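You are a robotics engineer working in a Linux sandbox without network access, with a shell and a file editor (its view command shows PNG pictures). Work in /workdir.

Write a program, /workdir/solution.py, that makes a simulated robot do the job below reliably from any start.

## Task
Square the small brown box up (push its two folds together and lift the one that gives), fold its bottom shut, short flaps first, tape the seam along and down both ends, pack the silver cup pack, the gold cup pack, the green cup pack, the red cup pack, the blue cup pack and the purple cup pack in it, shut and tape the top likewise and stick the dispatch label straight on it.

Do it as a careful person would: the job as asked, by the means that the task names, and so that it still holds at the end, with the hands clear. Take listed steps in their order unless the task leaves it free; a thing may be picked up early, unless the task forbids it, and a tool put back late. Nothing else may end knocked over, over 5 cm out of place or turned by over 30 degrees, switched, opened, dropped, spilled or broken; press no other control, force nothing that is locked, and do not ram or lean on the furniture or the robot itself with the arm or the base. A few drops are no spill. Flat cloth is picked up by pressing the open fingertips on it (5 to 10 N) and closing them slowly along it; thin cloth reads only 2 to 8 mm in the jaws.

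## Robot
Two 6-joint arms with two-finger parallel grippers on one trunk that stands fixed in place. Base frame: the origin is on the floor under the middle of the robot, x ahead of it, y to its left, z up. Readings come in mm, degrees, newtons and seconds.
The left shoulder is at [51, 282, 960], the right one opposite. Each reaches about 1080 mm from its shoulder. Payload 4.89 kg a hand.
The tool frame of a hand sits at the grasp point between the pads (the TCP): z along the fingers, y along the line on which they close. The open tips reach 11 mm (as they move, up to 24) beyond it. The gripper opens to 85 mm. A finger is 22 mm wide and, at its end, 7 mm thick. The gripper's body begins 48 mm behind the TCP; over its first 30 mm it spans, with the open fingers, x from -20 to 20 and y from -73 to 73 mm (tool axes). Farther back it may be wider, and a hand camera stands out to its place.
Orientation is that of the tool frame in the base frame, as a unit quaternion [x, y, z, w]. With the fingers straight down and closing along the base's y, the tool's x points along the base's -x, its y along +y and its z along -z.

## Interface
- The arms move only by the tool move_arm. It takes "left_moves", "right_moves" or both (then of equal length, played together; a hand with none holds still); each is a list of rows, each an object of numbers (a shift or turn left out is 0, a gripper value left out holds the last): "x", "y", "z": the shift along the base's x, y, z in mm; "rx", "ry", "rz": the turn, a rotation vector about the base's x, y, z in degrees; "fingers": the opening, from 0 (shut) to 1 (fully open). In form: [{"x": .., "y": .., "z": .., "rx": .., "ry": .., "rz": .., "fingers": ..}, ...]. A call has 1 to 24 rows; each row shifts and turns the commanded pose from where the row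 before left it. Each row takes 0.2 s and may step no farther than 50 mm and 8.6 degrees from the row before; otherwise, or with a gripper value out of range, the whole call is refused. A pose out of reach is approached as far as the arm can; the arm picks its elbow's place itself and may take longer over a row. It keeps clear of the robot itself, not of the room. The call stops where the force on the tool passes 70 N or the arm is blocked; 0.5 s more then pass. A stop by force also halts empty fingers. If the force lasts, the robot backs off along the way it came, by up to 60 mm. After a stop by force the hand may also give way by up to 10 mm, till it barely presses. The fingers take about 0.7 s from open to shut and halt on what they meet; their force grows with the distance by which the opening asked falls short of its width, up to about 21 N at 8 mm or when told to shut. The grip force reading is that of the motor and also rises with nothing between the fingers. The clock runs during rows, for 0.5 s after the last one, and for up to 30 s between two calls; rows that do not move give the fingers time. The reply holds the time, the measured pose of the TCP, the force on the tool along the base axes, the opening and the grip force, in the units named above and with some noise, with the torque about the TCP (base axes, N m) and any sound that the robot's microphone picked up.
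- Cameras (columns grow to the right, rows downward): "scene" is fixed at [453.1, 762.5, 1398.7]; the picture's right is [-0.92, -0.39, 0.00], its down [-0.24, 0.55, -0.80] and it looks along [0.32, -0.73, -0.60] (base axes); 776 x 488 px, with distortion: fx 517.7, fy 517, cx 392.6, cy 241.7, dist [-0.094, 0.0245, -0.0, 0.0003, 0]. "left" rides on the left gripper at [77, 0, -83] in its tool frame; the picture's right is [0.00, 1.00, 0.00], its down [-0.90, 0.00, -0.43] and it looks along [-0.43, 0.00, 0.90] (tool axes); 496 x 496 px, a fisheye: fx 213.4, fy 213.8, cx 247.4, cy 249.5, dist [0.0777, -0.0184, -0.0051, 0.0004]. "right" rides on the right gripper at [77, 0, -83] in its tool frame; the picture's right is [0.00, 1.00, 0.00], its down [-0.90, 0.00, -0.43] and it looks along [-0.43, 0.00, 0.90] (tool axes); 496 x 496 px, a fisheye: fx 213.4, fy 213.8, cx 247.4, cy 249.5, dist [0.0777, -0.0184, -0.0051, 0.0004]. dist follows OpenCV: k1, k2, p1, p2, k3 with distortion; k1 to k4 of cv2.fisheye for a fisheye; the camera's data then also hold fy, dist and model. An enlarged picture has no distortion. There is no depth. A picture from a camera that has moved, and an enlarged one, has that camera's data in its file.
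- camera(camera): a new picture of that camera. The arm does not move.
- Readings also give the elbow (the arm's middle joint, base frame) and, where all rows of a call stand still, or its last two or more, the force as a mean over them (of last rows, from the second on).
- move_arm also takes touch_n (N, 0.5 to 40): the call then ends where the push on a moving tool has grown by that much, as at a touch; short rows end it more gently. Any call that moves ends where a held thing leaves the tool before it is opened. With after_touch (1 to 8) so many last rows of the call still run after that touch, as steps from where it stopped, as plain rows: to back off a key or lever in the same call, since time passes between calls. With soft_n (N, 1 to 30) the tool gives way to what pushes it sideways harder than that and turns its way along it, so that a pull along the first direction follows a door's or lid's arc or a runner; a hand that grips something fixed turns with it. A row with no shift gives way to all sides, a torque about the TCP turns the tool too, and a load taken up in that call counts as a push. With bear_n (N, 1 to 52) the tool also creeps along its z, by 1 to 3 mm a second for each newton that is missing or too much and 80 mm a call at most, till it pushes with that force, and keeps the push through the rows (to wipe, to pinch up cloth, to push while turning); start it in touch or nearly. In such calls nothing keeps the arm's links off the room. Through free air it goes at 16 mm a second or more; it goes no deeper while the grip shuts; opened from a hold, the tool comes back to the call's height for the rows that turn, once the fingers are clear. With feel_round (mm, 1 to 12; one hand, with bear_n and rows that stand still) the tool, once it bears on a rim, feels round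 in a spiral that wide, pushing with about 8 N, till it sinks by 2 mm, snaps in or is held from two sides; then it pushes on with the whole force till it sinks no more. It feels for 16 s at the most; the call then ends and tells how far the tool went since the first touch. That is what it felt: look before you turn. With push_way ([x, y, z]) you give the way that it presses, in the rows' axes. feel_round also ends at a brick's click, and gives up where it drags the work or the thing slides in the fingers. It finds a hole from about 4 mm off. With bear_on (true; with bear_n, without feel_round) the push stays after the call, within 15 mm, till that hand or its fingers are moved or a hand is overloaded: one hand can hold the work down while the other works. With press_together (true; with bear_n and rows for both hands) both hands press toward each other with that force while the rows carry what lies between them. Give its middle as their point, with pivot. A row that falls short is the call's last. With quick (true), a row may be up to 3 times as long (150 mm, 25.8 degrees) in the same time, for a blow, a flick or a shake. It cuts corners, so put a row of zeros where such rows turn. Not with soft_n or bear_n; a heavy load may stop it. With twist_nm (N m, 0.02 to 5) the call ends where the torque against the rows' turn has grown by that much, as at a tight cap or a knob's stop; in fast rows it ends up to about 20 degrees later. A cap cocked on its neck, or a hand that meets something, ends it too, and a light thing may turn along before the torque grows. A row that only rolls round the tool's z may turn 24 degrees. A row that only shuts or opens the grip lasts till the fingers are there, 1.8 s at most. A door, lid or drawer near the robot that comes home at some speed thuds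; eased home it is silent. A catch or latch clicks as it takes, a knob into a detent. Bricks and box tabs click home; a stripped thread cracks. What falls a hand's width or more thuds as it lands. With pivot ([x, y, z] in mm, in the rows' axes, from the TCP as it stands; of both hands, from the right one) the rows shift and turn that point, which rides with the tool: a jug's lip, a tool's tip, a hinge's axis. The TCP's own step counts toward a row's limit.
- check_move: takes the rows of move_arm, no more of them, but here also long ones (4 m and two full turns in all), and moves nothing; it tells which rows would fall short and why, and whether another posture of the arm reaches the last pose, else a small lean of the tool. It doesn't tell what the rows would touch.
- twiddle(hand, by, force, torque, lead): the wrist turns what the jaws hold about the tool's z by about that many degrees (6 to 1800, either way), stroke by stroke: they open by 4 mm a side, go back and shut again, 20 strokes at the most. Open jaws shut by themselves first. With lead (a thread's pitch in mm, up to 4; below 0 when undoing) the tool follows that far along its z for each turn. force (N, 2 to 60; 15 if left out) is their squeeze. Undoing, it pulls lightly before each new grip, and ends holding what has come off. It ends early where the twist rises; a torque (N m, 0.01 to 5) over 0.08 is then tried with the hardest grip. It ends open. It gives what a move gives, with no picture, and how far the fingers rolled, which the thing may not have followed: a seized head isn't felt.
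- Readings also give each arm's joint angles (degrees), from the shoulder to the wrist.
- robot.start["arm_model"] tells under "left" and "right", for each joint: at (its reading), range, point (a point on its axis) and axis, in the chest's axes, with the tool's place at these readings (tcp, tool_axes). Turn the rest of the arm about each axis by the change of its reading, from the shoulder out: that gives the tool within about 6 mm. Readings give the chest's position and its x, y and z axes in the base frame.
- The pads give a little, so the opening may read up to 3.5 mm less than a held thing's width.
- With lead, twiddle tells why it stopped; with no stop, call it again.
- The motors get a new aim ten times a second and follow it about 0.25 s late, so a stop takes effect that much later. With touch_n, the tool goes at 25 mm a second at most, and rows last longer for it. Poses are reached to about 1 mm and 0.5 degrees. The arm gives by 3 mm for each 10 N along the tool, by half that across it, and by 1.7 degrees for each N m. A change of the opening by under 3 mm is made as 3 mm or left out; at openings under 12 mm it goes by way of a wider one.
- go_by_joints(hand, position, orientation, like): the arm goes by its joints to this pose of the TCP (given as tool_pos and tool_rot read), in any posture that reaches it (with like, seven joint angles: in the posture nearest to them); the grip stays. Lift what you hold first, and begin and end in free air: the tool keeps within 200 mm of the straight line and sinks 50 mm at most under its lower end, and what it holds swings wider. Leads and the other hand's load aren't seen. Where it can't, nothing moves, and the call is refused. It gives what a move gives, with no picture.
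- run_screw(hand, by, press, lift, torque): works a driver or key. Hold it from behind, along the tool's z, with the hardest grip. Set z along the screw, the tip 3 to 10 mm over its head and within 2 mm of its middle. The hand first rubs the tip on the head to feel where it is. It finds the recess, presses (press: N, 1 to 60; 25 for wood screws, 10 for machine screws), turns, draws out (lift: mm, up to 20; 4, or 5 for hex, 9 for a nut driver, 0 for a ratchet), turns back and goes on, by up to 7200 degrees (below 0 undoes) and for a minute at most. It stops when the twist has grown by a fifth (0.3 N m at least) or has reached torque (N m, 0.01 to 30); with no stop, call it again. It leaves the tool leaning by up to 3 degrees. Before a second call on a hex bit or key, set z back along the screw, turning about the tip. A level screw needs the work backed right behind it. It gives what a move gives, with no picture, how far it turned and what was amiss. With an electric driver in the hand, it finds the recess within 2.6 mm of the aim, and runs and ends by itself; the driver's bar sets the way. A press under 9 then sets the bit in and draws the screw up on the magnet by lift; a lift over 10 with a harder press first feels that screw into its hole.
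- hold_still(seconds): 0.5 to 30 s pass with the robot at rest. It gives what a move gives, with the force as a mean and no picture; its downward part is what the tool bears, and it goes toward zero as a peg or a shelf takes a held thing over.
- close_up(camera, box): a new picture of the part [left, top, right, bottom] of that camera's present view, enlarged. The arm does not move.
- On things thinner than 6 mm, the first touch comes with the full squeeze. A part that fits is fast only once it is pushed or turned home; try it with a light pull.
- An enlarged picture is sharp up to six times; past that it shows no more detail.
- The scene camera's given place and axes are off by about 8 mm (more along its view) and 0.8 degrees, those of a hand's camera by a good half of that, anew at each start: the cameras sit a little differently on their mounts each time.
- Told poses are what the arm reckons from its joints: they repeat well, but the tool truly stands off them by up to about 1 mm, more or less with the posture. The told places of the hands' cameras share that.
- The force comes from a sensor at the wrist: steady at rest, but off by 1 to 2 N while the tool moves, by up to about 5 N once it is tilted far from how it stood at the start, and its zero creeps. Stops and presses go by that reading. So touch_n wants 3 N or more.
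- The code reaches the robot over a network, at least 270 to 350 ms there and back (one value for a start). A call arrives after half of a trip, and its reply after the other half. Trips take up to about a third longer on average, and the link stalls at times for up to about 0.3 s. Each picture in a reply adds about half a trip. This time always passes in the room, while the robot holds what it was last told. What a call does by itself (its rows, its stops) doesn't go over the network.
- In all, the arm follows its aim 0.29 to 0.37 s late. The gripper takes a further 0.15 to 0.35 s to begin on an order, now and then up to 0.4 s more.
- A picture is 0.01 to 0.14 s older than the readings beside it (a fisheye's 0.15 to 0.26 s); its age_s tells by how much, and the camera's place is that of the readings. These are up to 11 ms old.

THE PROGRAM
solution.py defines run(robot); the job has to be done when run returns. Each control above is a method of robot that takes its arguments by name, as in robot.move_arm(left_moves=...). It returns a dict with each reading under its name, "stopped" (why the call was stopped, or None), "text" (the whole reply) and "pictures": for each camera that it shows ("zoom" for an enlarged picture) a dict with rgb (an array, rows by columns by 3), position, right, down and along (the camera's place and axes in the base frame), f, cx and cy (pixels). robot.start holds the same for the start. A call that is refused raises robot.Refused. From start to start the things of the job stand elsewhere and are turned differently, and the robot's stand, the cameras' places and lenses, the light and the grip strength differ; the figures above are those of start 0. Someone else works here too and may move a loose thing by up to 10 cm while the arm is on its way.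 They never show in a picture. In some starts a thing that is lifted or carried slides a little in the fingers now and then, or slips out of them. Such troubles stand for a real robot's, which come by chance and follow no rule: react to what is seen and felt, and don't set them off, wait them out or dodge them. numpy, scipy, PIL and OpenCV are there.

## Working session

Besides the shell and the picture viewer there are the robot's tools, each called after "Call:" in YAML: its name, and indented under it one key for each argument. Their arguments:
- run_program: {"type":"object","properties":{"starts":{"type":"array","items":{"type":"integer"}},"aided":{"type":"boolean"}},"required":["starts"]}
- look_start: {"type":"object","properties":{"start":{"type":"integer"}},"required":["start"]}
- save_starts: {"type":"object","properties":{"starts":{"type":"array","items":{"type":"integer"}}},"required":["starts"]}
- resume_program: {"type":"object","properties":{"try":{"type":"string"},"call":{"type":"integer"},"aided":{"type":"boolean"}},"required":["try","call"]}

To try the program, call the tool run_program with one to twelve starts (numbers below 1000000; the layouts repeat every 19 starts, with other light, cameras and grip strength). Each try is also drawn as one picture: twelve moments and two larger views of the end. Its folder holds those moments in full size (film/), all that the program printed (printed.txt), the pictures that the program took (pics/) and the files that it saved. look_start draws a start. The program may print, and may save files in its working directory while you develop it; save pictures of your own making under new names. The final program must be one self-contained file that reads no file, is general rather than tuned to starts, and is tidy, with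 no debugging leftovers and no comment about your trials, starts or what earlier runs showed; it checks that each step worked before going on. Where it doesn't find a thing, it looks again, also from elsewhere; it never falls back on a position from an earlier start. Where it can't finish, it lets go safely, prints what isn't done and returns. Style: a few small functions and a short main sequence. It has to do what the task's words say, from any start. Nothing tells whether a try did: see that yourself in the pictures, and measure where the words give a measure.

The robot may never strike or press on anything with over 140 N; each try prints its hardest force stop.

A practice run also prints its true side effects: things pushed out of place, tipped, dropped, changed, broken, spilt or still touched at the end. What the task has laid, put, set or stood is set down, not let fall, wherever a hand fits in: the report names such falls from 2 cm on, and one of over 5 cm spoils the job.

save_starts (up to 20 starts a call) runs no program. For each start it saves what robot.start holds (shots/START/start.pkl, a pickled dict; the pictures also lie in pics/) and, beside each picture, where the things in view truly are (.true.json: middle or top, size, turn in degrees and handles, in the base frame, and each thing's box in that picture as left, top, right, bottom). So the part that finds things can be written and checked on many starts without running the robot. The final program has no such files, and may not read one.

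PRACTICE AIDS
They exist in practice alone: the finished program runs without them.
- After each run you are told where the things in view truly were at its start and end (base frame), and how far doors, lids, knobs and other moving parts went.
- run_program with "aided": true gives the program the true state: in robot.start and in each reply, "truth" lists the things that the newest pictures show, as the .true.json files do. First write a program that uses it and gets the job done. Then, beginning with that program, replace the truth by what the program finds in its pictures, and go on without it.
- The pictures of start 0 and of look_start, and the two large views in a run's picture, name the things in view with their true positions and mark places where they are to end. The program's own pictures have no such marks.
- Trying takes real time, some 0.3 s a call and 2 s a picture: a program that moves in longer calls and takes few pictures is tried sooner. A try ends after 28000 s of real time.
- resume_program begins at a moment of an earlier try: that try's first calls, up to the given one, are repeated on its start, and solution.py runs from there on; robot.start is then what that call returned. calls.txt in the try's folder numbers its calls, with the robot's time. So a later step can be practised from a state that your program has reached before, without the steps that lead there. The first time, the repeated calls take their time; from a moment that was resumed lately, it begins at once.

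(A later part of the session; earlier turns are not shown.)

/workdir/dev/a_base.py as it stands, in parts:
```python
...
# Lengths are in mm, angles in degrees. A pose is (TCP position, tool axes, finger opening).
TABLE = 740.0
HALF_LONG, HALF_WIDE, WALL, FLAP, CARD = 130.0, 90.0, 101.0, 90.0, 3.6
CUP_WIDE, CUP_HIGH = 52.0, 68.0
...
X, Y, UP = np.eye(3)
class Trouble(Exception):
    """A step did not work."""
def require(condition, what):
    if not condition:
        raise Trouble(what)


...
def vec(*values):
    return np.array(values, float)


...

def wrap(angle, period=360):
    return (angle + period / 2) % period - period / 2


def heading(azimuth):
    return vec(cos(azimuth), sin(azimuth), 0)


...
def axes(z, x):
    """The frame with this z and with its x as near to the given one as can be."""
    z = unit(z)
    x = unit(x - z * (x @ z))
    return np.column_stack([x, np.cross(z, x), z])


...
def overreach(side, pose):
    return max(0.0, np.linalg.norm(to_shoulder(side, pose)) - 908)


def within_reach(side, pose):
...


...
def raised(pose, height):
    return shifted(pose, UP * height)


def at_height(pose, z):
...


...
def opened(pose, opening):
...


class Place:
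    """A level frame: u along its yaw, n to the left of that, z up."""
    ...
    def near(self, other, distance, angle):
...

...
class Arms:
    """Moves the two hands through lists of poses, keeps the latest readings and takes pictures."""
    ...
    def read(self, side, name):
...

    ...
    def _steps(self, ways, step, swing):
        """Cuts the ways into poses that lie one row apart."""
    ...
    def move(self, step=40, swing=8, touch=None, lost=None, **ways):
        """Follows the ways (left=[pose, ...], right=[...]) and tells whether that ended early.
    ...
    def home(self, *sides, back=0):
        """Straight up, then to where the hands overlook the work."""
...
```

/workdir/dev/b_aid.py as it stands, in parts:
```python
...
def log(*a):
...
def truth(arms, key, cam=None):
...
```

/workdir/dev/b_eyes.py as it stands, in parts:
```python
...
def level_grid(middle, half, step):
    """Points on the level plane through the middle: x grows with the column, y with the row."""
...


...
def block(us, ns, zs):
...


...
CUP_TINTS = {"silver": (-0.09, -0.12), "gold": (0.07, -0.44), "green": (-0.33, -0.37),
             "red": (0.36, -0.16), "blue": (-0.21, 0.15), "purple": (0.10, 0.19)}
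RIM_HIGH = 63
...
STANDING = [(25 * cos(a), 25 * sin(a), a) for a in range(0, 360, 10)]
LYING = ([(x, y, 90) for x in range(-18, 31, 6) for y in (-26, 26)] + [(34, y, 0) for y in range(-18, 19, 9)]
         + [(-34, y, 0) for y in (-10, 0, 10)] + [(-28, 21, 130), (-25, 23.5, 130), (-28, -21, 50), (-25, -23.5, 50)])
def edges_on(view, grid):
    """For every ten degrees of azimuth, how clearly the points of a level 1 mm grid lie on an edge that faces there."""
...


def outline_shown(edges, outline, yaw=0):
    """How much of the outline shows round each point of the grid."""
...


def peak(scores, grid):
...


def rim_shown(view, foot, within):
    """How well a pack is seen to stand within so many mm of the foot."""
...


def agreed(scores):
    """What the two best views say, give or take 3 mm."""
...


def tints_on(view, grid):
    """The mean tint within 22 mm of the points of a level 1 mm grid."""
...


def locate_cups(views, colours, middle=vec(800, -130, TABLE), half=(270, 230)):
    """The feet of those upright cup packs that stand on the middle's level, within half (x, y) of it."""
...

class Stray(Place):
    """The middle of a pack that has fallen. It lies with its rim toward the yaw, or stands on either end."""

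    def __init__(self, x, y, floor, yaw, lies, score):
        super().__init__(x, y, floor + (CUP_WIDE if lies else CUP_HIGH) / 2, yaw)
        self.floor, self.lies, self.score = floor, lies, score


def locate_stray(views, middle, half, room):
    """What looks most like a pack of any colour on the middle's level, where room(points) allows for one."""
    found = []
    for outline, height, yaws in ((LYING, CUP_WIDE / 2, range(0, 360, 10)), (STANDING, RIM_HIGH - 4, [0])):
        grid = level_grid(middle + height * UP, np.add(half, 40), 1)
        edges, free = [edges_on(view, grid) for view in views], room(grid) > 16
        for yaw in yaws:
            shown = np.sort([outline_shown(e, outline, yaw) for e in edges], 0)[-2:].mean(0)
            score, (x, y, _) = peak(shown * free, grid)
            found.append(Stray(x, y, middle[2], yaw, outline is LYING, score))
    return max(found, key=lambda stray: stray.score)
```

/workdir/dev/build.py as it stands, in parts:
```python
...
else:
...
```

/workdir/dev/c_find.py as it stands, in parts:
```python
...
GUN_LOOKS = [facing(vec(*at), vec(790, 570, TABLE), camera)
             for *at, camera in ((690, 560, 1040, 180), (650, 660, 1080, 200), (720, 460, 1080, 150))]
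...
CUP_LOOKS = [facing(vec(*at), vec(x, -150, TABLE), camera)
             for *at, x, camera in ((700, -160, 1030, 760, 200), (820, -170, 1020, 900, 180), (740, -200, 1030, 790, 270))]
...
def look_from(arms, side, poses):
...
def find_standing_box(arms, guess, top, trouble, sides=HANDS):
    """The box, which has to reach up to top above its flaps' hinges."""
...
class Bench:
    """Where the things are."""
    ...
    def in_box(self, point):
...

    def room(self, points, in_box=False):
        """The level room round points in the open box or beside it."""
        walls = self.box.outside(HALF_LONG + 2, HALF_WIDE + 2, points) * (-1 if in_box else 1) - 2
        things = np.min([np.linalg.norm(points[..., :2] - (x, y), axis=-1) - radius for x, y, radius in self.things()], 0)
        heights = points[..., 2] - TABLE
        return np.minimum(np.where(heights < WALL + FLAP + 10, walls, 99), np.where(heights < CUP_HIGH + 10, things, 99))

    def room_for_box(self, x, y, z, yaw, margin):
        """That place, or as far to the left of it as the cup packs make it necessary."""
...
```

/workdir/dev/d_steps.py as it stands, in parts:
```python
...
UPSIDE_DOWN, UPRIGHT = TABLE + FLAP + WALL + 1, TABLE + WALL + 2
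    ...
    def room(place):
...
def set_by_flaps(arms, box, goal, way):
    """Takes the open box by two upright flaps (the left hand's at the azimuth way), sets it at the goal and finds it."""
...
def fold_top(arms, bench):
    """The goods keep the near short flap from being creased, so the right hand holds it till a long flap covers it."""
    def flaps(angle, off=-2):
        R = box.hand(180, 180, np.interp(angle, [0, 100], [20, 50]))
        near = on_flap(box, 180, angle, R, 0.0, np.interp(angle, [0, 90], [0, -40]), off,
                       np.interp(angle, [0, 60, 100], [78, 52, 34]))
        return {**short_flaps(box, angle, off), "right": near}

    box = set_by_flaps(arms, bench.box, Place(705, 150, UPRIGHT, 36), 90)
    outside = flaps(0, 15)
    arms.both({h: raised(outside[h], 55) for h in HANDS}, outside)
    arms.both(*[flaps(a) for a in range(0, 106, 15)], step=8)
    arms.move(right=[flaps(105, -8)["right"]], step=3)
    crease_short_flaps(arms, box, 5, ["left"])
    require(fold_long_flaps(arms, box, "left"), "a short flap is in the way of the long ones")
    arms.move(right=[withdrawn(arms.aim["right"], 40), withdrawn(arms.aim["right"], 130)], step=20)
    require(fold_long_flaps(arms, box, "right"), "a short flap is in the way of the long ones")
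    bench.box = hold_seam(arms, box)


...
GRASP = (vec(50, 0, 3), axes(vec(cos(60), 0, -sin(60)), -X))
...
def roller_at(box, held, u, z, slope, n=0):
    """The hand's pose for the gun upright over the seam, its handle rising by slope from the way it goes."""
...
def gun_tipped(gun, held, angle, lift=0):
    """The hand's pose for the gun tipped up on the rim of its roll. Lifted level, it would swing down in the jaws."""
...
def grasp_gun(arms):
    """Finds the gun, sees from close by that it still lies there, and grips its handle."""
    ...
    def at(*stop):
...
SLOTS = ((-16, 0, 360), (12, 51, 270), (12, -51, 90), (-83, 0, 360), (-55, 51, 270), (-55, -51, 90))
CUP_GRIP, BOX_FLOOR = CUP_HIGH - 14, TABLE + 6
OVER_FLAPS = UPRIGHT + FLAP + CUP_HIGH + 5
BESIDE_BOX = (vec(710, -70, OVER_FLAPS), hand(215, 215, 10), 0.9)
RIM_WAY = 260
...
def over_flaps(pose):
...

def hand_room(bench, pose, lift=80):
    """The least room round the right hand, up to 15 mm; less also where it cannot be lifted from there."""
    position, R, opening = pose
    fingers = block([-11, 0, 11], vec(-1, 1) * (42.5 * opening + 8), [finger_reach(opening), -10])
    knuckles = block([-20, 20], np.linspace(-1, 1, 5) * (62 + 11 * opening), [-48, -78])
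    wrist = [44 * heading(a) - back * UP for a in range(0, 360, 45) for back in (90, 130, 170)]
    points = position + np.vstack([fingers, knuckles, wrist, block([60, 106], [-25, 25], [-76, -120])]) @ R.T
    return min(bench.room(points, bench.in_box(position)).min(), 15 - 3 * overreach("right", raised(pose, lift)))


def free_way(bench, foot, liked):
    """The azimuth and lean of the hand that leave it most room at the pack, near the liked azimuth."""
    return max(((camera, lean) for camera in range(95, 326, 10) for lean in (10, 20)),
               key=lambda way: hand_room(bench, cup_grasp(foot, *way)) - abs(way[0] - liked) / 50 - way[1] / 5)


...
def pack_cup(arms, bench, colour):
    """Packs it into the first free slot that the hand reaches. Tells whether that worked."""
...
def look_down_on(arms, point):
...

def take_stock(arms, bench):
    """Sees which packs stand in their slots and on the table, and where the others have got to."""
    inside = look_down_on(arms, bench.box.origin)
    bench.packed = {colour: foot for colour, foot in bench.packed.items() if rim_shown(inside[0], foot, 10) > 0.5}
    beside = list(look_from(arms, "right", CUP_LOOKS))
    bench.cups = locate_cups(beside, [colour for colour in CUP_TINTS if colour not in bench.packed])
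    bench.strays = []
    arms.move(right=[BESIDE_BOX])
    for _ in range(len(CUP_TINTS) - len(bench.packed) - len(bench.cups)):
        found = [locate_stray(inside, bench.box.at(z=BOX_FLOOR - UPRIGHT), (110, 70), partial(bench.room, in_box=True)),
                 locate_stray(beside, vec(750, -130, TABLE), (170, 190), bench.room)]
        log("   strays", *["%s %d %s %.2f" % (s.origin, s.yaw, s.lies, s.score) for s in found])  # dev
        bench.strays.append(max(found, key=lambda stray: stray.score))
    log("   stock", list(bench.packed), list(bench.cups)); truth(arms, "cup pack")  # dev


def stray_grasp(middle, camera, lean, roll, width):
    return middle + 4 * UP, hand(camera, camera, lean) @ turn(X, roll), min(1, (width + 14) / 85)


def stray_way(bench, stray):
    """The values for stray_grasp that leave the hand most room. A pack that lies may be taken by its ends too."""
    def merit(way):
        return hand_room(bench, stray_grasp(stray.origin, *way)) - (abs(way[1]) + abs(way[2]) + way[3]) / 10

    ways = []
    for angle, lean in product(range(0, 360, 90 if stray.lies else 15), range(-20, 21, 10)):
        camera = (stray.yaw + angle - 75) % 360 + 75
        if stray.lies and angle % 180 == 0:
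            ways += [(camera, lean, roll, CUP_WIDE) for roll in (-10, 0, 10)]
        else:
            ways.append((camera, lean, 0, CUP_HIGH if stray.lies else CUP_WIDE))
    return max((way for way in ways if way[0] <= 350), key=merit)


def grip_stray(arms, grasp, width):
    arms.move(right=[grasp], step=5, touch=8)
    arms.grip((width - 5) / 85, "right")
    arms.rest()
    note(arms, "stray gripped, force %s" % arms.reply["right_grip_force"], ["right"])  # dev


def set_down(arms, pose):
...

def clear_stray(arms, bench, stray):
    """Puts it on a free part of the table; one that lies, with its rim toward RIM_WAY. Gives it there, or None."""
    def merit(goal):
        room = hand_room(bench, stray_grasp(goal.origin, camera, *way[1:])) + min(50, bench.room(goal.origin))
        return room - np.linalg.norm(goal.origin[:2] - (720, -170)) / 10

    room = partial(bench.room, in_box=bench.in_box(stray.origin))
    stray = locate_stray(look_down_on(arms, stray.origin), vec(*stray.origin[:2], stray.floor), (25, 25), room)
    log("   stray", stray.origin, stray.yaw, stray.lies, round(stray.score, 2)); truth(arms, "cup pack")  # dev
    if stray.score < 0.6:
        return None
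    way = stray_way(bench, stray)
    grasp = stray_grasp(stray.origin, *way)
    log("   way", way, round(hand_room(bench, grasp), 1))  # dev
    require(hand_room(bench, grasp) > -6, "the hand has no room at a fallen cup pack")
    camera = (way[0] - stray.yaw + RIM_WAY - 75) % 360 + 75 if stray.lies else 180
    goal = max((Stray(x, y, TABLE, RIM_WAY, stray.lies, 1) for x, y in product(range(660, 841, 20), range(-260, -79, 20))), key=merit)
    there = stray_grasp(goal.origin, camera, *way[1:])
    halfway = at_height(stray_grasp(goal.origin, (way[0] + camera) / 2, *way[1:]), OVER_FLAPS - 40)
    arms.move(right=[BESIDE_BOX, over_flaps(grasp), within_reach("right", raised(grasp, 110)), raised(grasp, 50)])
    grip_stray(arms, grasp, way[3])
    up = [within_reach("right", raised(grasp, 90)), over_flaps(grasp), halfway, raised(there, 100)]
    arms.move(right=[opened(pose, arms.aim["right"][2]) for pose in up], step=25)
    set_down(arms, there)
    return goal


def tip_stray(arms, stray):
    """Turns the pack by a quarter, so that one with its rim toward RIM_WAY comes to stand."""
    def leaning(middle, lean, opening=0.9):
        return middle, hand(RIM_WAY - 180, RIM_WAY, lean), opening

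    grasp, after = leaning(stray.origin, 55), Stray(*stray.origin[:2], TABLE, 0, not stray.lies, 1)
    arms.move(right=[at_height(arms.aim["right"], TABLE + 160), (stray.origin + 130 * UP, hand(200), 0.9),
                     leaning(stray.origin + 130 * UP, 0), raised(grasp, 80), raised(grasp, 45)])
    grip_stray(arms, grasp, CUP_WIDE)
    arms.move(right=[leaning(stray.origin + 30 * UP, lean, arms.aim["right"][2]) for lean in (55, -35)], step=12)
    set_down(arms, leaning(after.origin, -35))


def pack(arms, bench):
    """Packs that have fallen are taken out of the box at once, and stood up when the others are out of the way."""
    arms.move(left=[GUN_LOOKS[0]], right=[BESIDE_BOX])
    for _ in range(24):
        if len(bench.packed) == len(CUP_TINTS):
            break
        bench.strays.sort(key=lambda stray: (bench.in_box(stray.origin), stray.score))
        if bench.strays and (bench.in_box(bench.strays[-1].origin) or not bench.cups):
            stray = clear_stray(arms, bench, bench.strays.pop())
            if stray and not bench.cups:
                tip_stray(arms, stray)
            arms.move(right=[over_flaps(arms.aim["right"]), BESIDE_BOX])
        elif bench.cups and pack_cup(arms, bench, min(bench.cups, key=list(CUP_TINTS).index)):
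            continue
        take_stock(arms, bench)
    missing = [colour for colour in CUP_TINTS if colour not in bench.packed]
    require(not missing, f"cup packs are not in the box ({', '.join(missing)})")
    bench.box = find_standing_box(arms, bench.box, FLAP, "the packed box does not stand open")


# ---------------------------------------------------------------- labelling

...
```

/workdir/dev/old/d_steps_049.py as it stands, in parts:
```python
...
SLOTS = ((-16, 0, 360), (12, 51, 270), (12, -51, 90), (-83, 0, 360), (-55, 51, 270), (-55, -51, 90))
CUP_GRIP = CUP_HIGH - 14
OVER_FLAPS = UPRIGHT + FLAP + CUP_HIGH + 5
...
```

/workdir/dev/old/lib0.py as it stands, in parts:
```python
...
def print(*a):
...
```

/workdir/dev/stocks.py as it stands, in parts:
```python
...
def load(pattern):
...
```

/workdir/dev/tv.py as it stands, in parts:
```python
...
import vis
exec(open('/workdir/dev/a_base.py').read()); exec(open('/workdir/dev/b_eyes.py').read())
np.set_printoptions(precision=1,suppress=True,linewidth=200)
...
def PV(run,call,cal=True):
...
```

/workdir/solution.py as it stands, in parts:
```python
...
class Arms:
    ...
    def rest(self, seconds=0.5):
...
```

```bash
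cd /workdir/dev; cat dry_stray.py; cat mock.py | head -70
```

```text
"""kinematic dry run of the stray routines"""
import sys,os,io,re,contextlib,numpy as np,random
from multiprocessing import Pool
import mock,lay
def one(seed):
    os.makedirs(f'/tmp/mocks{seed}',exist_ok=True); os.chdir(f'/tmp/mocks{seed}'); rnd=random.Random(seed)
    g={}; exec(open('/workdir/solution.py').read(),g); m=mock.Mock(); m.obst.pop('cups'); T=lay.truth(seed%19); P=g['Place']; vec=g['vec']; S=g['Stray']
    l=T['dispatch label']; b=g['Bench'].__new__(g['Bench']); b.gun=P(700,600,769,0); b.label=P(*l['centre'],l['yaw']+90); b.packed={}; b.strays=[]
    cols=list(g['CUP_TINTS']); b.cups={k:vec(*T[k+' cup pack']['centre'][:2],740) for k in cols}
    b.box=b.room_for_box(710,130,g['UPRIGHT'],0,32); inbox=seed%3==0; k=rnd.randrange(6)
    for c,(u,n,_) in zip(cols[:k],g['SLOTS']): b.packed[c]=b.box.at(u,n,746-843)
    b.cups={c:b.cups[c] for c in cols[k+1:]} if inbox else {}
    while 1:
        lies=rnd.random()<.8
        s=S(*b.box.at(rnd.uniform(-110,110),rnd.uniform(-70,70))[:2],746,rnd.randrange(0,360,10),lies,1) if inbox else S(rnd.uniform(600,920),rnd.uniform(-320,20),740,rnd.randrange(0,360,10),lies,1)
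        pts=np.array([s.at(-8),s.at(12)]) if lies else s.origin[None]
        if b.room(pts,inbox).min()>25: break
    g.update(locate_stray=lambda *a:s,locate_cups=lambda *a:dict(b.cups),rim_shown=lambda *a:1,truth=lambda *a:None)
    g['Arms'].views=lambda s,*h:[0 for _ in h]
    out=io.StringIO(); arms=g['Arms'](m); arms.robot=g['Tap'](m); m.obst['feeder']=([-33,-60,-75],[87,60,0],b.label)
    for nm,lo,hi in (('near',[-134,-94,-100],[-130,94,90]),('far',[130,-94,-100],[134,94,90]),('r',[-134,-94,-100],[134,-90,90]),('l',[-134,90,-100],[134,94,90])): m.obst['box'+nm]=(lo,hi,b.box)
    with contextlib.redirect_stdout(out):
        arms.move(left=[g['GUN_LOOKS'][0]],right=[g['BESIDE_BOX']])
        print('STEPstock'); g['take_stock'](arms,b); b.strays=[]
        try:
            print('STEPclear'); goal=g['clear_stray'](arms,b,s)
            if not b.cups: print('STEPtip'); g['tip_stray'](arms,goal)
            print('STEPback'); arms.move(right=[g['over_flaps'](arms.aim['right']),g['BESIDE_BOX']])
        except g['Trouble'] as t: print('TROUBLE',t)
    bad=[]; step=''; open('calls.txt','w').write(out.getvalue())
    for ln in out.getvalue().split('\n'):
        if ln.startswith('STEP'): step=ln[4:]
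        elif ln and ln[0].isdigit():
            cl=float(ln.split('clear ')[1].split()[0]); e=max(int(x) for x in re.findall(r'\.\.(\d+)',ln)); st=max(int(x) for x in re.findall(r'step(\d+)',ln)); s5=min(float(x) for x in re.findall(r's5=([\d.]+)',ln))
            if 'SHORT' in ln or cl<0 or e>147 or st>26 or s5<0.2: bad.append(f'   [{step}] {ln}')
        elif ln: bad.append('   '+ln)
    way=[x.strip() for x in open('log.txt') if 'way' in x]
    return f'{seed} {"BOX" if inbox else "tab"} k={k} {s.origin.round()} {s.yaw} {lies} {way}'+''.join('\n'+x for x in bad[:3])
if __name__=='__main__':
    for r in Pool(os.cpu_count()).imap(one,range(int(sys.argv[1]),int(sys.argv[2]))): print(r,flush=True)
import numpy as np,sys,pickle,re
from scipy.spatial.transform import Rotation as Rot
from kin import ARM
def caps(h,q,width=85):
    p,R,P,Ax=ARM[h].fk(q); z=R[:,2]; W=p-242*z; n=P[4]-P[3]; n/=np.linalg.norm(n)
    hw=50+width*0.14
    return {'upper':(P[1],P[2]+131*n,60),'elbow':(P[2]+160*n,P[2],62),'fore':(P[2],P[3],45),'w1':(P[3]-15*n,P[4],45),
      'w2':(P[4]-(W-P[4])*0.15,W,45),'w3':(W-15*z,p-118*z,42),'palm':(p-72*z-R[:,1]*(hw-10),p-72*z+R[:,1]*(hw-10),22),
      'f1':(p-50*z+R[:,1]*(hw-8),p+10*z+R[:,1]*(width/2+3),11),'f2':(p-50*z-R[:,1]*(hw-8),p+10*z-R[:,1]*(width/2+3),11),
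      'cam':(p+R@[40,0,-115],p+R@[84,0,-98],22)}
def segd(a,b,c,d):
    t=np.linspace(0,1,14)[:,None]; X=a+(b-a)*t; v=d-c; s=np.clip((X-c)@v/(v@v),0,1)[:,None]
    return np.linalg.norm(X-c-s*v,axis=1).min()
def boxd(a,b,lo,hi,fr=None):
    X=a+(b-a)*np.linspace(0,1,10)[:,None]
    if fr is not None: X=(X-fr.origin)@fr.R
    return np.linalg.norm(np.maximum(0,np.maximum(lo-X,X-hi)),axis=1).min()
def clear(qs,ws,obst):
    C={h:caps(h,qs[h],ws[h]) for h in qs}; out=[]
    for n,(a,b,r) in C['left'].items():
        for m,(c,d,s) in C['right'].items(): out.append((segd(a,b,c,d)-r-s,'L%s/R%s'%(n,m)))
    for h in C:
        for n,(a,b,r) in C[h].items():
            if n in('w3','palm','cam','f1','f2'):
                for m in('fore','upper'): c,d,s=C[h][m]; out.append((segd(a,b,c,d)-r-s,'%s%s/%s'%(h[0].upper(),n,m)))
            if n in('f1','f2'): continue
            for m,(lo,hi,*fr) in obst.items(): out.append((boxd(a,b,np.array(lo),np.array(hi),*fr)-r,'%s%s/%s'%(h[0].upper(),n,m)))
    return sorted(out)
OBST={'table':([575,-340,700],[1250,800,740]),'cups':([590,-300,740],[950,-30,808])}
class Refused(Exception): pass
class Mock:
    Refused=Refused
    def __init__(s,q=None):
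        s.q=q or {'left':np.array([3.6,14.7,85.1,99.9,90,3.6]),'right':np.array([-2.5,1,95.9,97,89.9,-2.5])}
        s.cmd={h:ARM[h].fk(s.q[h])[:2] for h in s.q}; s.w={h:85. for h in s.q}; s.t=0; s.n=0; s.obst=dict(OBST)
        s.start=s.read(); s.start['arm_model']=pickle.load(open('/workdir/shots/0/start.pkl','rb'))['arm_model']
    def read(s):
        r={'stopped':None,'text':'','time_s':s.t,'pictures':{}}
        for h in s.q:
            p,R=ARM[h].fk(s.q[h])[:2]; r[h+'_tool_pos']=p.round(1).tolist(); r[h+'_tool_rot']=Rot.from_matrix(R).as_quat().tolist()
            r[h+'_contact_force']=[0,0,0]; r[h+'_ft_torque']=[0,0,0]; r[h+'_gripper_width']=s.w[h]; r[h+'_grip_force']=0; r[h+'_joint angles']=np.insert(s.q[h],2,0).tolist()
        return r
    def move_arm(s,left_moves=None,right_moves=None,**kw):
        s.n+=1; rows={h:m for h,m in(('left',left_moves),('right',right_moves)) if m}; worst=(1e9,''); err={h:0 for h in rows}; step=dict(err); s5={h:1 for h in rows}; q3={h:[999,0] for h in rows}
        N=len(next(iter(rows.values())))
        for i in range(N):
            for h in rows:
                r=rows[h][i]; p,R=s.cmd[h]; g=lambda *k:np.array([r.get(a,0) for a in k],float)
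                s.cmd[h]=(p+g('x','y','z'),Rot.from_rotvec(g('rx','ry','rz'),degrees=True).as_matrix()@R)
                if 'fingers' in r: s.w[h]=85*r['fingers']
                q,e=ARM[h].ik(*s.cmd[h],s.q[h]); err[h]=max(err[h],e); step[h]=max(step[h],np.abs(q-s.q[h]).max()); s.q[h]=q; q3[h]=[min(q3[h][0],q[2]),max(q3[h][1],q[2])]; s5[h]=min(s5[h],abs(np.sin(np.radians(q[4]))))
            if i%2==0 or i==N-1: worst=min(worst,clear(s.q,s.w,s.obst)[0])
        s.t+=0.2*N+0.9
        print(s.n,*['%s p%s q%s step%.0f s5=%.2f e%.0f..%.0f%s'%(h[0],s.cmd[h][0].round().astype(int),s.q[h].round().astype(int),step[h],s5[h],*q3[h],' SHORT %.0f'%err[h] if err[h]>1 else '') for h in rows],'clear %.0f %s'%worst)
        return s.read()
    def hold_still(s,seconds): return s.read()
    def camera(s,camera): return {'pictures':{camera:{'rgb':np.zeros((4,4,3),np.uint8)}},'stopped':None}
    def close_up(s,camera,box): return {'pictures':{'zoom':{'rgb':np.zeros((4,4,3),np.uint8)}},'stopped':None}
def from_text(L,R): return {'left':np.array(L,float),'right':np.array(R,float)}
if __name__=='__main__':
    import os; os.makedirs('/tmp/mock',exist_ok=True); os.chdir('/tmp/mock')
    g={}; exec(open('/workdir/solution.py').read(),g); m=Mock()
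    if 'MOCK_START' in g:
        for h,(p,R) in g['MOCK_START'].items(): m.q[h]=ARM[h].ik(np.array(p,float),R,m.q[h],200)[0]
        m=Mock(m.q)
    g['run'](m)
```

```bash
cd /workdir/dev; cp d_steps.py old/d_steps_054.py; python3 - <<'E'
s=open('b_eyes.py').read()
old=s[s.index('def locate_stray'):]
new='''def locate_strays(views, middle, half, room):
    """What looks like fallen packs of any colour on the middle's level, where room(points) allows for one.

    The straight edges of card look like those of a lying pack, so card's colour counts against that."""
    found = []
    for lies, outline, height in ((True, LYING, CUP_WIDE / 2), (False, STANDING, RIM_HIGH - 4)):
        grid = level_grid(middle + height * UP, np.add(half, 40), 1)
        edges, free = [edges_on(view, grid) for view in views], room(grid) > 16
        card = lies * np.maximum(0, np.min([tints_on(view, grid) @ (1, -1) for view in views], 0) - 0.4)
        for yaw in range(0, 360, 10) if lies else [0]:
            score, (x, y, _) = peak((agreed([outline_shown(e, outline, yaw) for e in edges]) - 2 * card) * free, grid)
            found.append(Stray(x, y, middle[2], yaw, lies, score))
    return found
'''
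open('b_eyes.py','w').write(s.replace(old,new))
s=open('a_base.py').read()
a=s.index('def wrap'); b=s.index('def heading'); open('a_base.py','w').write(s[:a]+s[b:])
E
grep -n "wrap(" *.py old/inject.py | head; cat > /tmp/t8.py <<'E'
from stocks import *
import tv; tv.log=lambda *a:0
from multiprocessing import Pool
exec(open('/workdir/dev/c_find.py').read())
from functools import partial
C=pickle.load(open('/tmp/cases.pkl','rb')); D=pickle.load(open('/tmp/D.pkl','rb'))
def bench_of(c,d):
    b=Bench.__new__(Bench); st=c['st']
    for k in('gun','label','box'): setattr(b,k,Place(*st[k]))
    b.strays=[]; b.packed=d[1]; b.cups={k:f for k,f in d[0].items() if k in c['T'] and c['T'][k][2]<10 and np.linalg.norm((c['T'][k][0]-f)[:2])<12}
    return b
def one(i):
    c=C[i]; b=bench_of(c,D[i]); inside=[PV(c['run'],c['inside'])]; beside=[PV(c['run'],k) for k in c['beside']]; t0=time.process_time()
    G=sorted(locate_strays(inside,b.box.at(z=746-843),(110,70),partial(b.room,in_box=True))+locate_strays(beside,vec(790,-125,740),(200,195),b.room),key=lambda s:-s.score)
    s='%d miss%d (%.0fs) packed>=%.2f'%(i,6-len(b.packed)-len(b.cups),time.process_time()-t0,min([rim_shown(inside[0],f,10) for f in b.packed.values()]+[1]))
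    for _ in range(4):
        if not G: break
        g=G[0]; G=[x for x in G if not x.near(g,45,360)]
        hit=[k for k,t in c['T'].items() if np.linalg.norm((t[0]-g.origin)[:2])<20]
        s+=' %s%s%s%.2f'%('*'+hit[0][:2] if hit else '(%d,%d)'%tuple(g.origin[:2]),'i' if b.in_box(g.origin) else '','L' if g.lies else 'S',g.score)
    return s
for r in Pool(2).imap(one,(1,2,4,5,6,8,9,10,12,13,14,16,19,21,23,26,27,28,29,31,36,37,41,51,55,56)): print(r,flush=True)
E
time OMP_NUM_THREADS=1 ./py /tmp/t8.py
```

```text
1 miss1 (6s) packed>=1.00 *siiL0.84 (832,-317)L0.56 (988,71)L0.54 (924,-230)L0.48
2 miss1 (6s) packed>=1.00 *siL0.90 (987,71)L0.53 (922,-232)L0.49 (650,172)iS0.43
4 miss2 (6s) packed>=1.00 *siL0.90 *reL0.77 (922,-233)L0.49 (671,174)iS0.41
5 miss1 (6s) packed>=1.00 *reL0.77 (832,-317)L0.58 (634,173)iS0.54 (603,92)iL0.34
6 miss1 (6s) packed>=0.99 *grL0.70 (890,-207)L0.59 (660,-155)L0.57 (936,-146)L0.50
8 miss1 (5s) packed>=1.00 *grL0.83 (945,-291)L0.69 (991,-3)L0.55 (987,89)L0.55
9 miss2 (5s) packed>=1.00 *grL0.82 (986,86)L0.55 (989,-4)L0.55 (650,181)iS0.43
10 miss1 (5s) packed>=1.00 *grL0.90 (993,31)L0.58 (925,-301)L0.52 (653,177)iS0.45
12 miss2 (5s) packed>=1.00 *grL0.91 *blL0.76 (999,31)L0.54 (923,-304)L0.54
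13 miss3 (5s) packed>=1.00 *grL0.90 *blL0.73 *puL0.71 (995,55)L0.51
14 miss2 (5s) packed>=1.00 *blL0.72 *puL0.71 (992,32)L0.60 (998,-37)L0.52
16 miss1 (5s) packed>=1.00 *puL0.73 (992,54)L0.60 (633,179)iS0.55 (998,-37)L0.52
19 miss1 (5s) packed>=1.00 *grL0.95 (654,-291)L0.50 (1021,-16)L0.45 (716,92)iS0.42
21 miss1 (5s) packed>=1.00 *grL0.91 (979,-19)L0.62 (665,-293)L0.54 (727,-239)L0.50
23 miss2 (5s) packed>=0.98 *grL0.92 *bliL0.87 (975,-12)L0.59 (600,-197)L0.50
26 miss1 (5s) packed>=1.00 (966,69)L0.57 (834,-315)L0.57 (934,-256)L0.55 (773,182)iS0.44
27 miss1 (5s) packed>=1.00 *siL0.69 (985,-285)L0.65 (941,-188)L0.60 (653,-16)L0.55
28 miss2 (5s) packed>=1.00 (774,65)iL0.86 *siL0.73 (984,-286)L0.61 (942,-190)L0.57
29 miss1 (6s) packed>=1.00 (694,105)iS1.01 (835,-314)L0.58 (694,-93)L0.57 (1015,-249)L0.56
31 miss1 (5s) packed>=1.00 (693,131)iS1.01 (834,-314)L0.59 (1016,-247)L0.58 (993,12)L0.57
36 miss1 (5s) packed>=0.99 *reiL0.84 (852,-203)L0.59 (838,-271)L0.57 (880,62)L0.38
37 miss1 (5s) packed>=1.00 *siL0.61 (832,-315)L0.58 (906,-93)L0.55 (989,-189)L0.54
41 miss2 (5s) packed>=1.00 *goL0.89 (907,-96)L0.53 (754,-255)L0.53 *siL0.48
51 miss1 (5s) packed>=1.00 *grL0.78 (993,36)L0.51 (831,-315)L0.51 (766,-256)L0.51
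55 miss1 (5s) packed>=0.99 *puS0.98 (593,198)iL0.47 (632,88)iS0.45
56 miss1 (5s) packed>=0.99 *puL0.91 (660,-205)L0.50 (782,-256)L0.50 (608,188)iL0.49
real	1m13.098s
user	2m21.554s
sys	0m1.593s
```

```bash
cd /workdir/dev; python3 - <<'E'
s=open('d_steps.py').read()
def sub(a,b,new):
    global s
    i=s.index(a); j=s.index(b,i); s=s[:i]+new+s[j:]
sub('def hand_room','def free_way','''def hand_room(bench, pose, lift=80):
    """The least room round the right hand, up to 15 mm; less also where it cannot be lifted from there."""
    position, R, opening = pose
    fingers = [block([-11, 0, 11], vec(-1, 1) * (42.5 * opening + out), [z]) for out, z in ((8, 17), (8, -10), (20, -32))]
    knuckles = block([-20, 20], np.linspace(-1, 1, 5) * (62 + 11 * opening), [-48, -78])
    wrist = [44 * heading(a) - back * UP for a in range(0, 360, 45) for back in (90, 130, 170)]
    points = position + np.vstack([*fingers, knuckles, wrist, block([60, 106], [-25, 25], [-76, -120])]) @ R.T
    return min(bench.room(points, bench.in_box(position)).min(), 3 * (points[:, 2].min() - bench.floor(position)),
               15 - 3 * overreach("right", raised(pose, lift)))


''')
sub('def take_stock','def stray_grasp','''def find_strays(arms, bench, guesses, count):
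    """Looks down on the likeliest of the guesses, till so many of them have proved to be packs."""
    for _ in range(count + 4):
        if guesses and len(bench.strays) < count:
            guess = max(guesses, key=lambda s: s.score)
            found = locate_strays(look_down_on(arms, guess.origin), bench, guess.origin, (25, 25))
            stray = max(found, key=lambda s: s.score)
            log("   stray", guess.origin, round(guess.score, 2), "->", stray.origin, stray.yaw, stray.lies, round(stray.score, 2))  # dev
            truth(arms, "cup pack")  # dev
            bench.strays += [stray] * bool(stray.score > 0.66)
            guesses = [other for other in guesses if not other.near(guess, 45, 360)]
    bench.strays.sort(key=lambda s: not bench.in_box(s.origin))


def take_stock(arms, bench):
    """Sees which packs stand in their slots and on the table, and where the others have got to."""
    bench.box = find_standing_box(arms, bench.box, FLAP, "the box does not stand open", ["right"])
    inside = look_down_on(arms, bench.box.origin)
    bench.packed = {colour: foot for colour, foot in bench.packed.items() if rim_shown(inside[0], foot, 10) > 0.6}
    bench.cups, bench.strays, missing = {}, [], [colour for colour in CUP_TINTS if colour not in bench.packed]
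    if missing:
        beside = list(look_from(arms, "right", CUP_LOOKS))
        bench.cups = locate_cups(beside, missing)
        arms.move(right=[BESIDE_BOX])
    log("   stock", list(bench.packed), list(bench.cups)); truth(arms, "cup pack")  # dev
    if len(bench.cups) < len(missing):
        guesses = (locate_strays(inside, bench, bench.box.origin, (110, 70))
                   + locate_strays(beside, bench, vec(790, -125, TABLE), (200, 195)))
        find_strays(arms, bench, guesses, len(missing) - len(bench.cups))
        require(bench.cups or bench.strays, "a cup pack is not to be seen")
    arms.move(right=[BESIDE_BOX])


''')
sub('def stray_way','def grip_stray','''def way_down(bench, grasp):
    """From over the flaps to just over the grasp; into the box, upright through its middle."""
    entry = within_reach("right", raised(grasp, 110))
    if bench.in_box(grasp[0]):
        entry = bench.box.at(z=50), axes(-UP, grasp[1][:, 0]), grasp[2]
    return [over_flaps(entry), entry, raised(grasp, 55)]


def stray_way(bench, stray):
    """The values for stray_grasp that leave the hand most room. A pack that lies may be taken by its ends too."""
    def merit(way):
        return hand_room(bench, stray_grasp(stray.origin, *way), 55) - (abs(way[1]) + abs(way[2]) + way[3]) / 10

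    ways = []
    for angle, lean in product(range(0, 360, 90 if stray.lies else 15), range(-30, 41, 5)):
        by_ends = stray.lies and angle % 180
        rolls = (0,) if not stray.lies else (-8, 0, 8) if by_ends else range(-15, 16, 5)
        ways += [((stray.yaw + angle - 75) % 360 + 75, lean, roll, CUP_HIGH if by_ends else CUP_WIDE) for roll in rolls]
    return max((way for way in ways if way[0] <= 350), key=merit)


''')
sub('def clear_stray','def tip_stray','''def clear_stray(arms, bench, stray):
    """Puts it on a free part of the table, and gives it there; one that lies, with its rim toward RIM_WAY."""
    def merit(goal):
        room = hand_room(bench, stray_grasp(goal.origin, camera, *way[1:])) + min(50, bench.room(goal.origin))
        return room - np.linalg.norm(goal.origin[:2] - (720, -170)) / 10

    way = stray_way(bench, stray)
    grasp = stray_grasp(stray.origin, *way)
    log("   way", way, round(hand_room(bench, grasp, 55), 1))  # dev
    require(hand_room(bench, grasp, 55) > -7, "the hand has no room at a fallen cup pack")
    camera = (way[0] - stray.yaw + RIM_WAY - 75) % 360 + 75 if stray.lies else 180
    spots = product(range(660, 841, 20), range(-260, -79, 20))
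    goal = max((Stray(x, y, TABLE, RIM_WAY, stray.lies) for x, y in spots), key=merit)
    there = stray_grasp(goal.origin, camera, *way[1:])
    halfway = at_height(stray_grasp(goal.origin, (way[0] + camera) / 2, 0, 0, way[3]), OVER_FLAPS - 40)
    arms.move(right=way_down(bench, grasp))
    grip_stray(arms, grasp, way[3])
    out = [*way_down(bench, grasp)[::-1], halfway, raised(there, 100)]
    arms.move(right=[opened(pose, arms.aim["right"][2]) for pose in out], step=25)
    set_down(arms, there)
    return goal


''')
s=s.replace('Stray(*stray.origin[:2], TABLE, 0, not stray.lies, 1)','Stray(*stray.origin[:2], TABLE, 0, not stray.lies)')
sub('def pack(arms','# ---------------------------------------------------------------- labelling','''def pack(arms, bench):
    """Packs that have fallen are taken out of the box at once, and stood up when the others are out of the way."""
    arms.move(left=[GUN_LOOKS[0]], right=[BESIDE_BOX])
    for _ in range(24):
        if bench.strays and (bench.in_box(bench.strays[0].origin) or not bench.cups):
            stray = clear_stray(arms, bench, bench.strays.pop(0))
            if not bench.cups:
                tip_stray(arms, stray)
        elif pack_cup(arms, bench, min(bench.cups, key=list(CUP_TINTS).index)) and bench.cups:
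            continue
        take_stock(arms, bench)
        if len(bench.packed) == len(CUP_TINTS):
            return
    raise Trouble("the cup packs do not all get into the box")


''')
open('d_steps.py','w').write(s)
s=open('b_eyes.py').read()
sub('class Stray','    The straight edges','''class Stray(Place):
    """The middle of a pack that has fallen. It lies with its rim toward the yaw, or stands on either end."""

    def __init__(self, x, y, floor, yaw, lies, score=1):
        super().__init__(x, y, floor + (CUP_WIDE if lies else CUP_HIGH) / 2, yaw)
        self.lies, self.score = lies, score


def locate_strays(views, bench, middle, half):
    """What looks like fallen packs of any colour near the middle, in the box or beside it, where there is room for one.

''')
s=s.replace('''    found = []
    for lies, outline, height in''','''    found, floor = [], bench.floor(middle)
    for lies, outline, height in''').replace('grid = level_grid(middle + height * UP, np.add(half, 40), 1)','grid = level_grid(vec(*middle[:2], floor + height), np.add(half, 40), 1)').replace('room(grid) > 16','bench.room(grid, bench.in_box(middle)) > 16').replace('Stray(x, y, middle[2], yaw, lies, score)','Stray(x, y, floor, yaw, lies, score)')
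open('b_eyes.py','w').write(s)
s=open('c_find.py').read()
s=s.replace('''    def room(self, points''','''    def floor(self, point):
        return BOX_FLOOR if self.in_box(point) else TABLE

    def room(self, points''')
open('c_find.py','w').write(s)
s=open('d_steps.py').read()
s=s.replace('CUP_GRIP, BOX_FLOOR = CUP_HIGH - 14, TABLE + 6','CUP_GRIP = CUP_HIGH - 14'); open('d_steps.py','w').write(s)
s=open('a_base.py').read()
s=s.replace('TABLE = 740.0\n','TABLE, BOX_FLOOR = 740.0, 746.0\n'); open('a_base.py','w').write(s)
E
python3 build.py; cat > mc.py <<'E'
"""share of fallen packs at which the hand has room"""
import sys,random,numpy as np,os,lay
from multiprocessing import Pool
os.chdir('/tmp'); exec(open('/workdir/solution.py').read())
def one(a):
    kind,seed=a; rnd=random.Random(seed); T=lay.truth(seed%19); l=T['dispatch label']; b=Bench.__new__(Bench); b.gun=Place(700,600,769,0); b.label=Place(*l['centre'],l['yaw']+90); b.packed={}; b.strays=[]
    cols=list(CUP_TINTS); b.cups={k:vec(*T[k+' cup pack']['centre'][:2],740) for k in cols}
    b.box=b.room_for_box(710,130,UPRIGHT,0,32); k=rnd.randrange(6); b.cups={}
    for c,(u,n,_) in zip(cols[:k],SLOTS): b.packed[c]=b.box.at(u,n,746-843)
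    while 1:
        yaw=rnd.randrange(0,360,10)
        if kind=='box': s=Stray(*b.box.at(rnd.uniform(-110,110),rnd.uniform(-70,70))[:2],746,yaw,True)
        elif kind=='wall': s=Stray(*b.box.at(rnd.uniform(-110,180),rnd.uniform(-150,-90))[:2],740,yaw,True)
        else: s=Stray(rnd.uniform(600,980),rnd.uniform(-310,40),740,yaw,True)
        if b.room(np.array([s.at(-8),s.at(12)]),kind=='box').min()>25 and b.room(np.array([s.at(34,26),s.at(34,-26)]),kind=='box').min()>0: break
    w=stray_way(b,s); g=stray_grasp(s.origin,*w); r=hand_room(b,g,55); W=way_down(b,g); W=[*W,g]
    A=Arms.__new__(Arms); A.aim={'right':W[0]}; p=min(hand_room(b,q['right'],0) if overreach('right',q['right'])<1 else 15 for q in A._steps({'right':W},10,3))
    return r,p,k,((s.origin-b.box.origin)[:2]).round(),yaw,w
if __name__=='__main__':
  for kind in sys.argv[2:]:
    R=Pool(2).map(one,[(kind,s) for s in range(int(sys.argv[1]))]); r=np.array([x[0] for x in R]); p=np.array([x[1] for x in R])
    print(kind,'room>0 %.2f >-7 %.2f >-12 %.2f; path worse %.2f'%((r>0).mean(),(r>-7).mean(),(r>-12).mean(),((r>-7)&(p<np.minimum(r,0)-3)).mean()))
    for x in [x for x in R if x[0]<-7][:8]+[x for x in R if x[0]>-7 and x[1]<min(x[0],0)-3][:6]: print('   %.0f %.0f'%x[:2],*x[2:])
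E
time OMP_NUM_THREADS=1 ./py mc.py 150 box wall table
```

```text
1498 lines
box room>0 0.42 >-7 0.71 >-12 0.88; path worse 0.05
   -17 -17 3 [ 92. -57.] 350 (170, 40, 15, 52.0)
   -7 -7 0 [-91.  47.] 50 (320, 35, 0, 68.0)
   -14 -14 1 [-81.  58.] 340 (340, 35, 15, 52.0)
   -10 -10 1 [-87. -15.] 190 (190, -30, -15, 52.0)
   -17 -17 1 [-91. -35.] 20 (200, -30, -5, 52.0)
   -8 -8 3 [-58. -54.] 100 (100, 5, -5, 52.0)
   -9 -9 4 [ 97. -28.] 120 (210, 10, 8, 68.0)
   -17 -17 0 [-46. -60.] 160 (340, -30, -15, 52.0)
   9 -3 2 [ 39. -47.] 280 (100, 10, 0, 52.0)
   7 -5 0 [ 57. -31.] 20 (110, 5, -8, 68.0)
   7 -4 1 [-10. -57.] 350 (80, 10, -8, 68.0)
   3 -4 0 [-77.  34.] 120 (300, 15, -15, 52.0)
   10 -3 2 [ 27. -48.] 190 (100, 10, 0, 68.0)
   -3 -8 2 [61.  5.] 120 (300, -5, 0, 52.0)
wall room>0 0.96 >-7 0.99 >-12 1.00; path worse 0.00
   -11 -11 5 [ -60. -124.] 320 (320, 20, 15, 52.0)
   -8 10 2 [175. -92.] 30 (300, 0, 8, 68.0)
table room>0 0.99 >-7 1.00 >-12 1.00; path worse 0.00
real	0m27.208s
user	0m52.897s
sys	0m0.156s
```

```bash
cd /workdir/dev; python3 - <<'E'
s=open('d_steps.py').read()
s=s.replace('''    arms.move(right=way_down(bench, grasp))
    grip_stray(arms, grasp, way[3])
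    out = [*way_down(bench, grasp)[::-1], halfway, raised(there, 100)]
''','''    down = way_down(bench, grasp)
    arms.move(right=down[:2])
    require(not arms.move(right=down[2:], step=5, swing=3, touch=10), "the way to a fallen cup pack is barred")
    grip_stray(arms, grasp, way[3])
    out = [*down[::-1], halfway, raised(there, 100)]
''')
s=s.replace("        elif pack_cup(arms, bench, min(","        elif bench.cups and pack_cup(arms, bench, min(")
s=s.replace('''    box = set_by_flaps(arms, bench.box, Place(705, 150, UPRIGHT, 36), 90)
''','''    box = find_standing_box(arms, bench.box, FLAP, "the packed box does not stand open")
    box = set_by_flaps(arms, box, Place(705, 150, UPRIGHT, 36), 90)
''')
open('d_steps.py','w').write(s)
s=open('dry_stray.py').read()
s=s.replace("g.update(locate_stray=lambda *a:s,","g.update(locate_strays=lambda *a:[s],find_standing_box=lambda arms,box,*a:(arms.home('right'),box)[1],")
s=s.replace("print('STEPback'); arms.move(right=[g['over_flaps'](arms.aim['right']),g['BESIDE_BOX']])","print('STEPback'); arms.home('right')")
s=s.replace("rnd.uniform(600,920),rnd.uniform(-320,20)","*((rnd.uniform(600,960),rnd.uniform(-320,20)) if seed%3==1 else b.box.at(rnd.uniform(-110,180),rnd.uniform(-150,-90))[:2])").replace("b.cups={c:b.cups[c] for c in cols[k+1:]} if inbox else {}","b.cups={c:b.cups[c] for c in cols[k+1:]} if inbox else {}")
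s=s.replace("    return f'{seed}","    return '' if not bad else f'{seed}").replace("print(r,flush=True)","print(r[:700],end='\\n' if r else '.',flush=True)")
open('dry_stray.py','w').write(s)
E
python3 build.py; time OMP_NUM_THREADS=1 ./py dry_stray.py 0 60
```

```text
1501 lines
0 BOX k=3 [802. 176. 772.] 300 True ['way (210, 40, 0, 68.0) -11.3']
   TROUBLE the hand has no room at a fallen cup pack
........9 BOX k=3 [652.  76. 772.] 320 True ['way (320, -25, -10, 52.0) -14.7']
   TROUBLE the hand has no room at a fallen cup pack
.................27 BOX k=5 [781. 107. 772.] 230 True ['way (140, -5, 0, 68.0) -8.5']
   TROUBLE the hand has no room at a fallen cup pack
..30 BOX k=4 [814. 152. 780.] 340 False ['way (190, 30, 0, 52.0) -0.2']
   [clear] 12 r p[814 152 784] q[ 32  67  50 145 101  19] step0 s5=0.98 e49..50 clear -31 Rw1/boxr
   [clear] 13 r p[814 152 784] q[ 32  67  50 145 101  19] step0 s5=0.98 e50..50 clear -31 Rw1/boxr
   [clear] 14 r p[ 712   82 1000] q[28 49 41 90 90 19] step9 s5=0.98 e27..50 clear -13 Rw1/boxr
..33 BOX k=4 [799. 192. 780.] 200 False ['way (230, 30, 0, 52.0) -12.9']
   TROUBLE the hand has no room at a fallen cup pack
..36 BOX k=2 [777. 184. 772.] 250 True ['way (250, 5, 5, 52.0) -15.9']
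   TROUBLE the hand has no room at a fallen cup pack
.......................
real	0m34.661s
user	1m6.474s
sys	0m0.203s
```

```bash
cd /workdir/dev; sed -i 's/range(-30, 41, 5))/range(-25, 26, 5))/' d_steps.py; python3 build.py; OMP_NUM_THREADS=1 ./py mc.py 150 box wall table | grep -v "^   [0-9-]* [0-9-]* [0-9] \[.*[1-9][0-9]\.\] [0-9]* (xx" | grep -A3 "room>"; cat > old/inject2.py <<'E'

import random
_move = Arms.move; LEFT = [2]
def seed(arms):
    if not hasattr(arms, 'seeded'): arms.seeded = 1; random.seed(int(arms.reply['time_s'] * 10))
def move(self, step=40, swing=8, touch=None, lost=None, **ways):
    if lost and LEFT[0] and step == 45 and 'right' in ways:
        seed(self)
        if random.random() < .3:
            LEFT[0] -= 1; rows = [s['right'] for s in self._steps(ways, step, swing)]; k = random.randrange(3, len(rows) - 1)
            log('INJECT', step, 'row', k, 'of', len(rows), rows[k][0])
            _move(self, step + 1, swing + .3, right=[r if i < k - 1 else opened(r, .72) for i, r in enumerate(rows[:k + 2])])
            self.rest(); return True
    return _move(self, step, swing, touch, lost, **ways)
Arms.move = move
def drop_gun(arms, bench):
    seed(arms); box = bench.box
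    for _ in range(4):
        gun = grasp_gun(arms)
        arms.move(left=[gun_tipped(gun, GRASP, angle) for angle in (7, 20, 38, 55, 72)], step=10, swing=4)
        over = [roller_at(box, GRASP, *stop) for stop in ((-20, 70, 90, 230), (-100, 85, 100, 90))]
        rows = [s['left'] for s in arms._steps({'left': [gun_tipped(gun, GRASP, 72, 70), *over]}, 25, 5)]; k = random.randrange(2, len(rows) - 6)
        log('GUNDROP row', k, 'of', len(rows), rows[k][0], 'from', gun.origin, gun.yaw)
        arms.move(26, 5.3, left=[r if i < k - 1 else opened(r, .5) for i, r in enumerate(rows[:k + 2])]); arms.rest(2)
        arms.home('left'); truth(arms, 'gun', 'scene')
        for v in look_from(arms, 'left', GUN_LOOKS): truth(arms, 'gun')
        t = arms.robot.T.get('red tape gun'); log('LANDED', t)
        if not t or t['tilt'] > 10: break
    raise Trouble('test over')
STEPS = STEPS[:7] + (('drop gun', drop_gun),)
E
cat old/inject2.py >> ../solution.py; python3 -m py_compile ../solution.py
```

```text
1501 lines
box room>0 0.42 >-7 0.67 >-12 0.84; path worse 0.05
   -20 -20 3 [ 92. -57.] 350 (170, 25, 15, 52.0)
   -11 -11 0 [-91.  47.] 50 (320, 25, 0, 68.0)
   -18 -18 1 [-81.  58.] 340 (250, -5, -8, 68.0)
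--
wall room>0 0.96 >-7 0.99 >-12 1.00; path worse 0.00
   -11 -11 5 [ -60. -124.] 320 (320, 20, 15, 52.0)
   -8 10 2 [175. -92.] 30 (300, 0, 8, 68.0)
table room>0 0.98 >-7 0.99 >-12 0.99; path worse 0.00
   -13 14 2 [ 264. -104.] 30 (210, 25, 5, 52.0)
```

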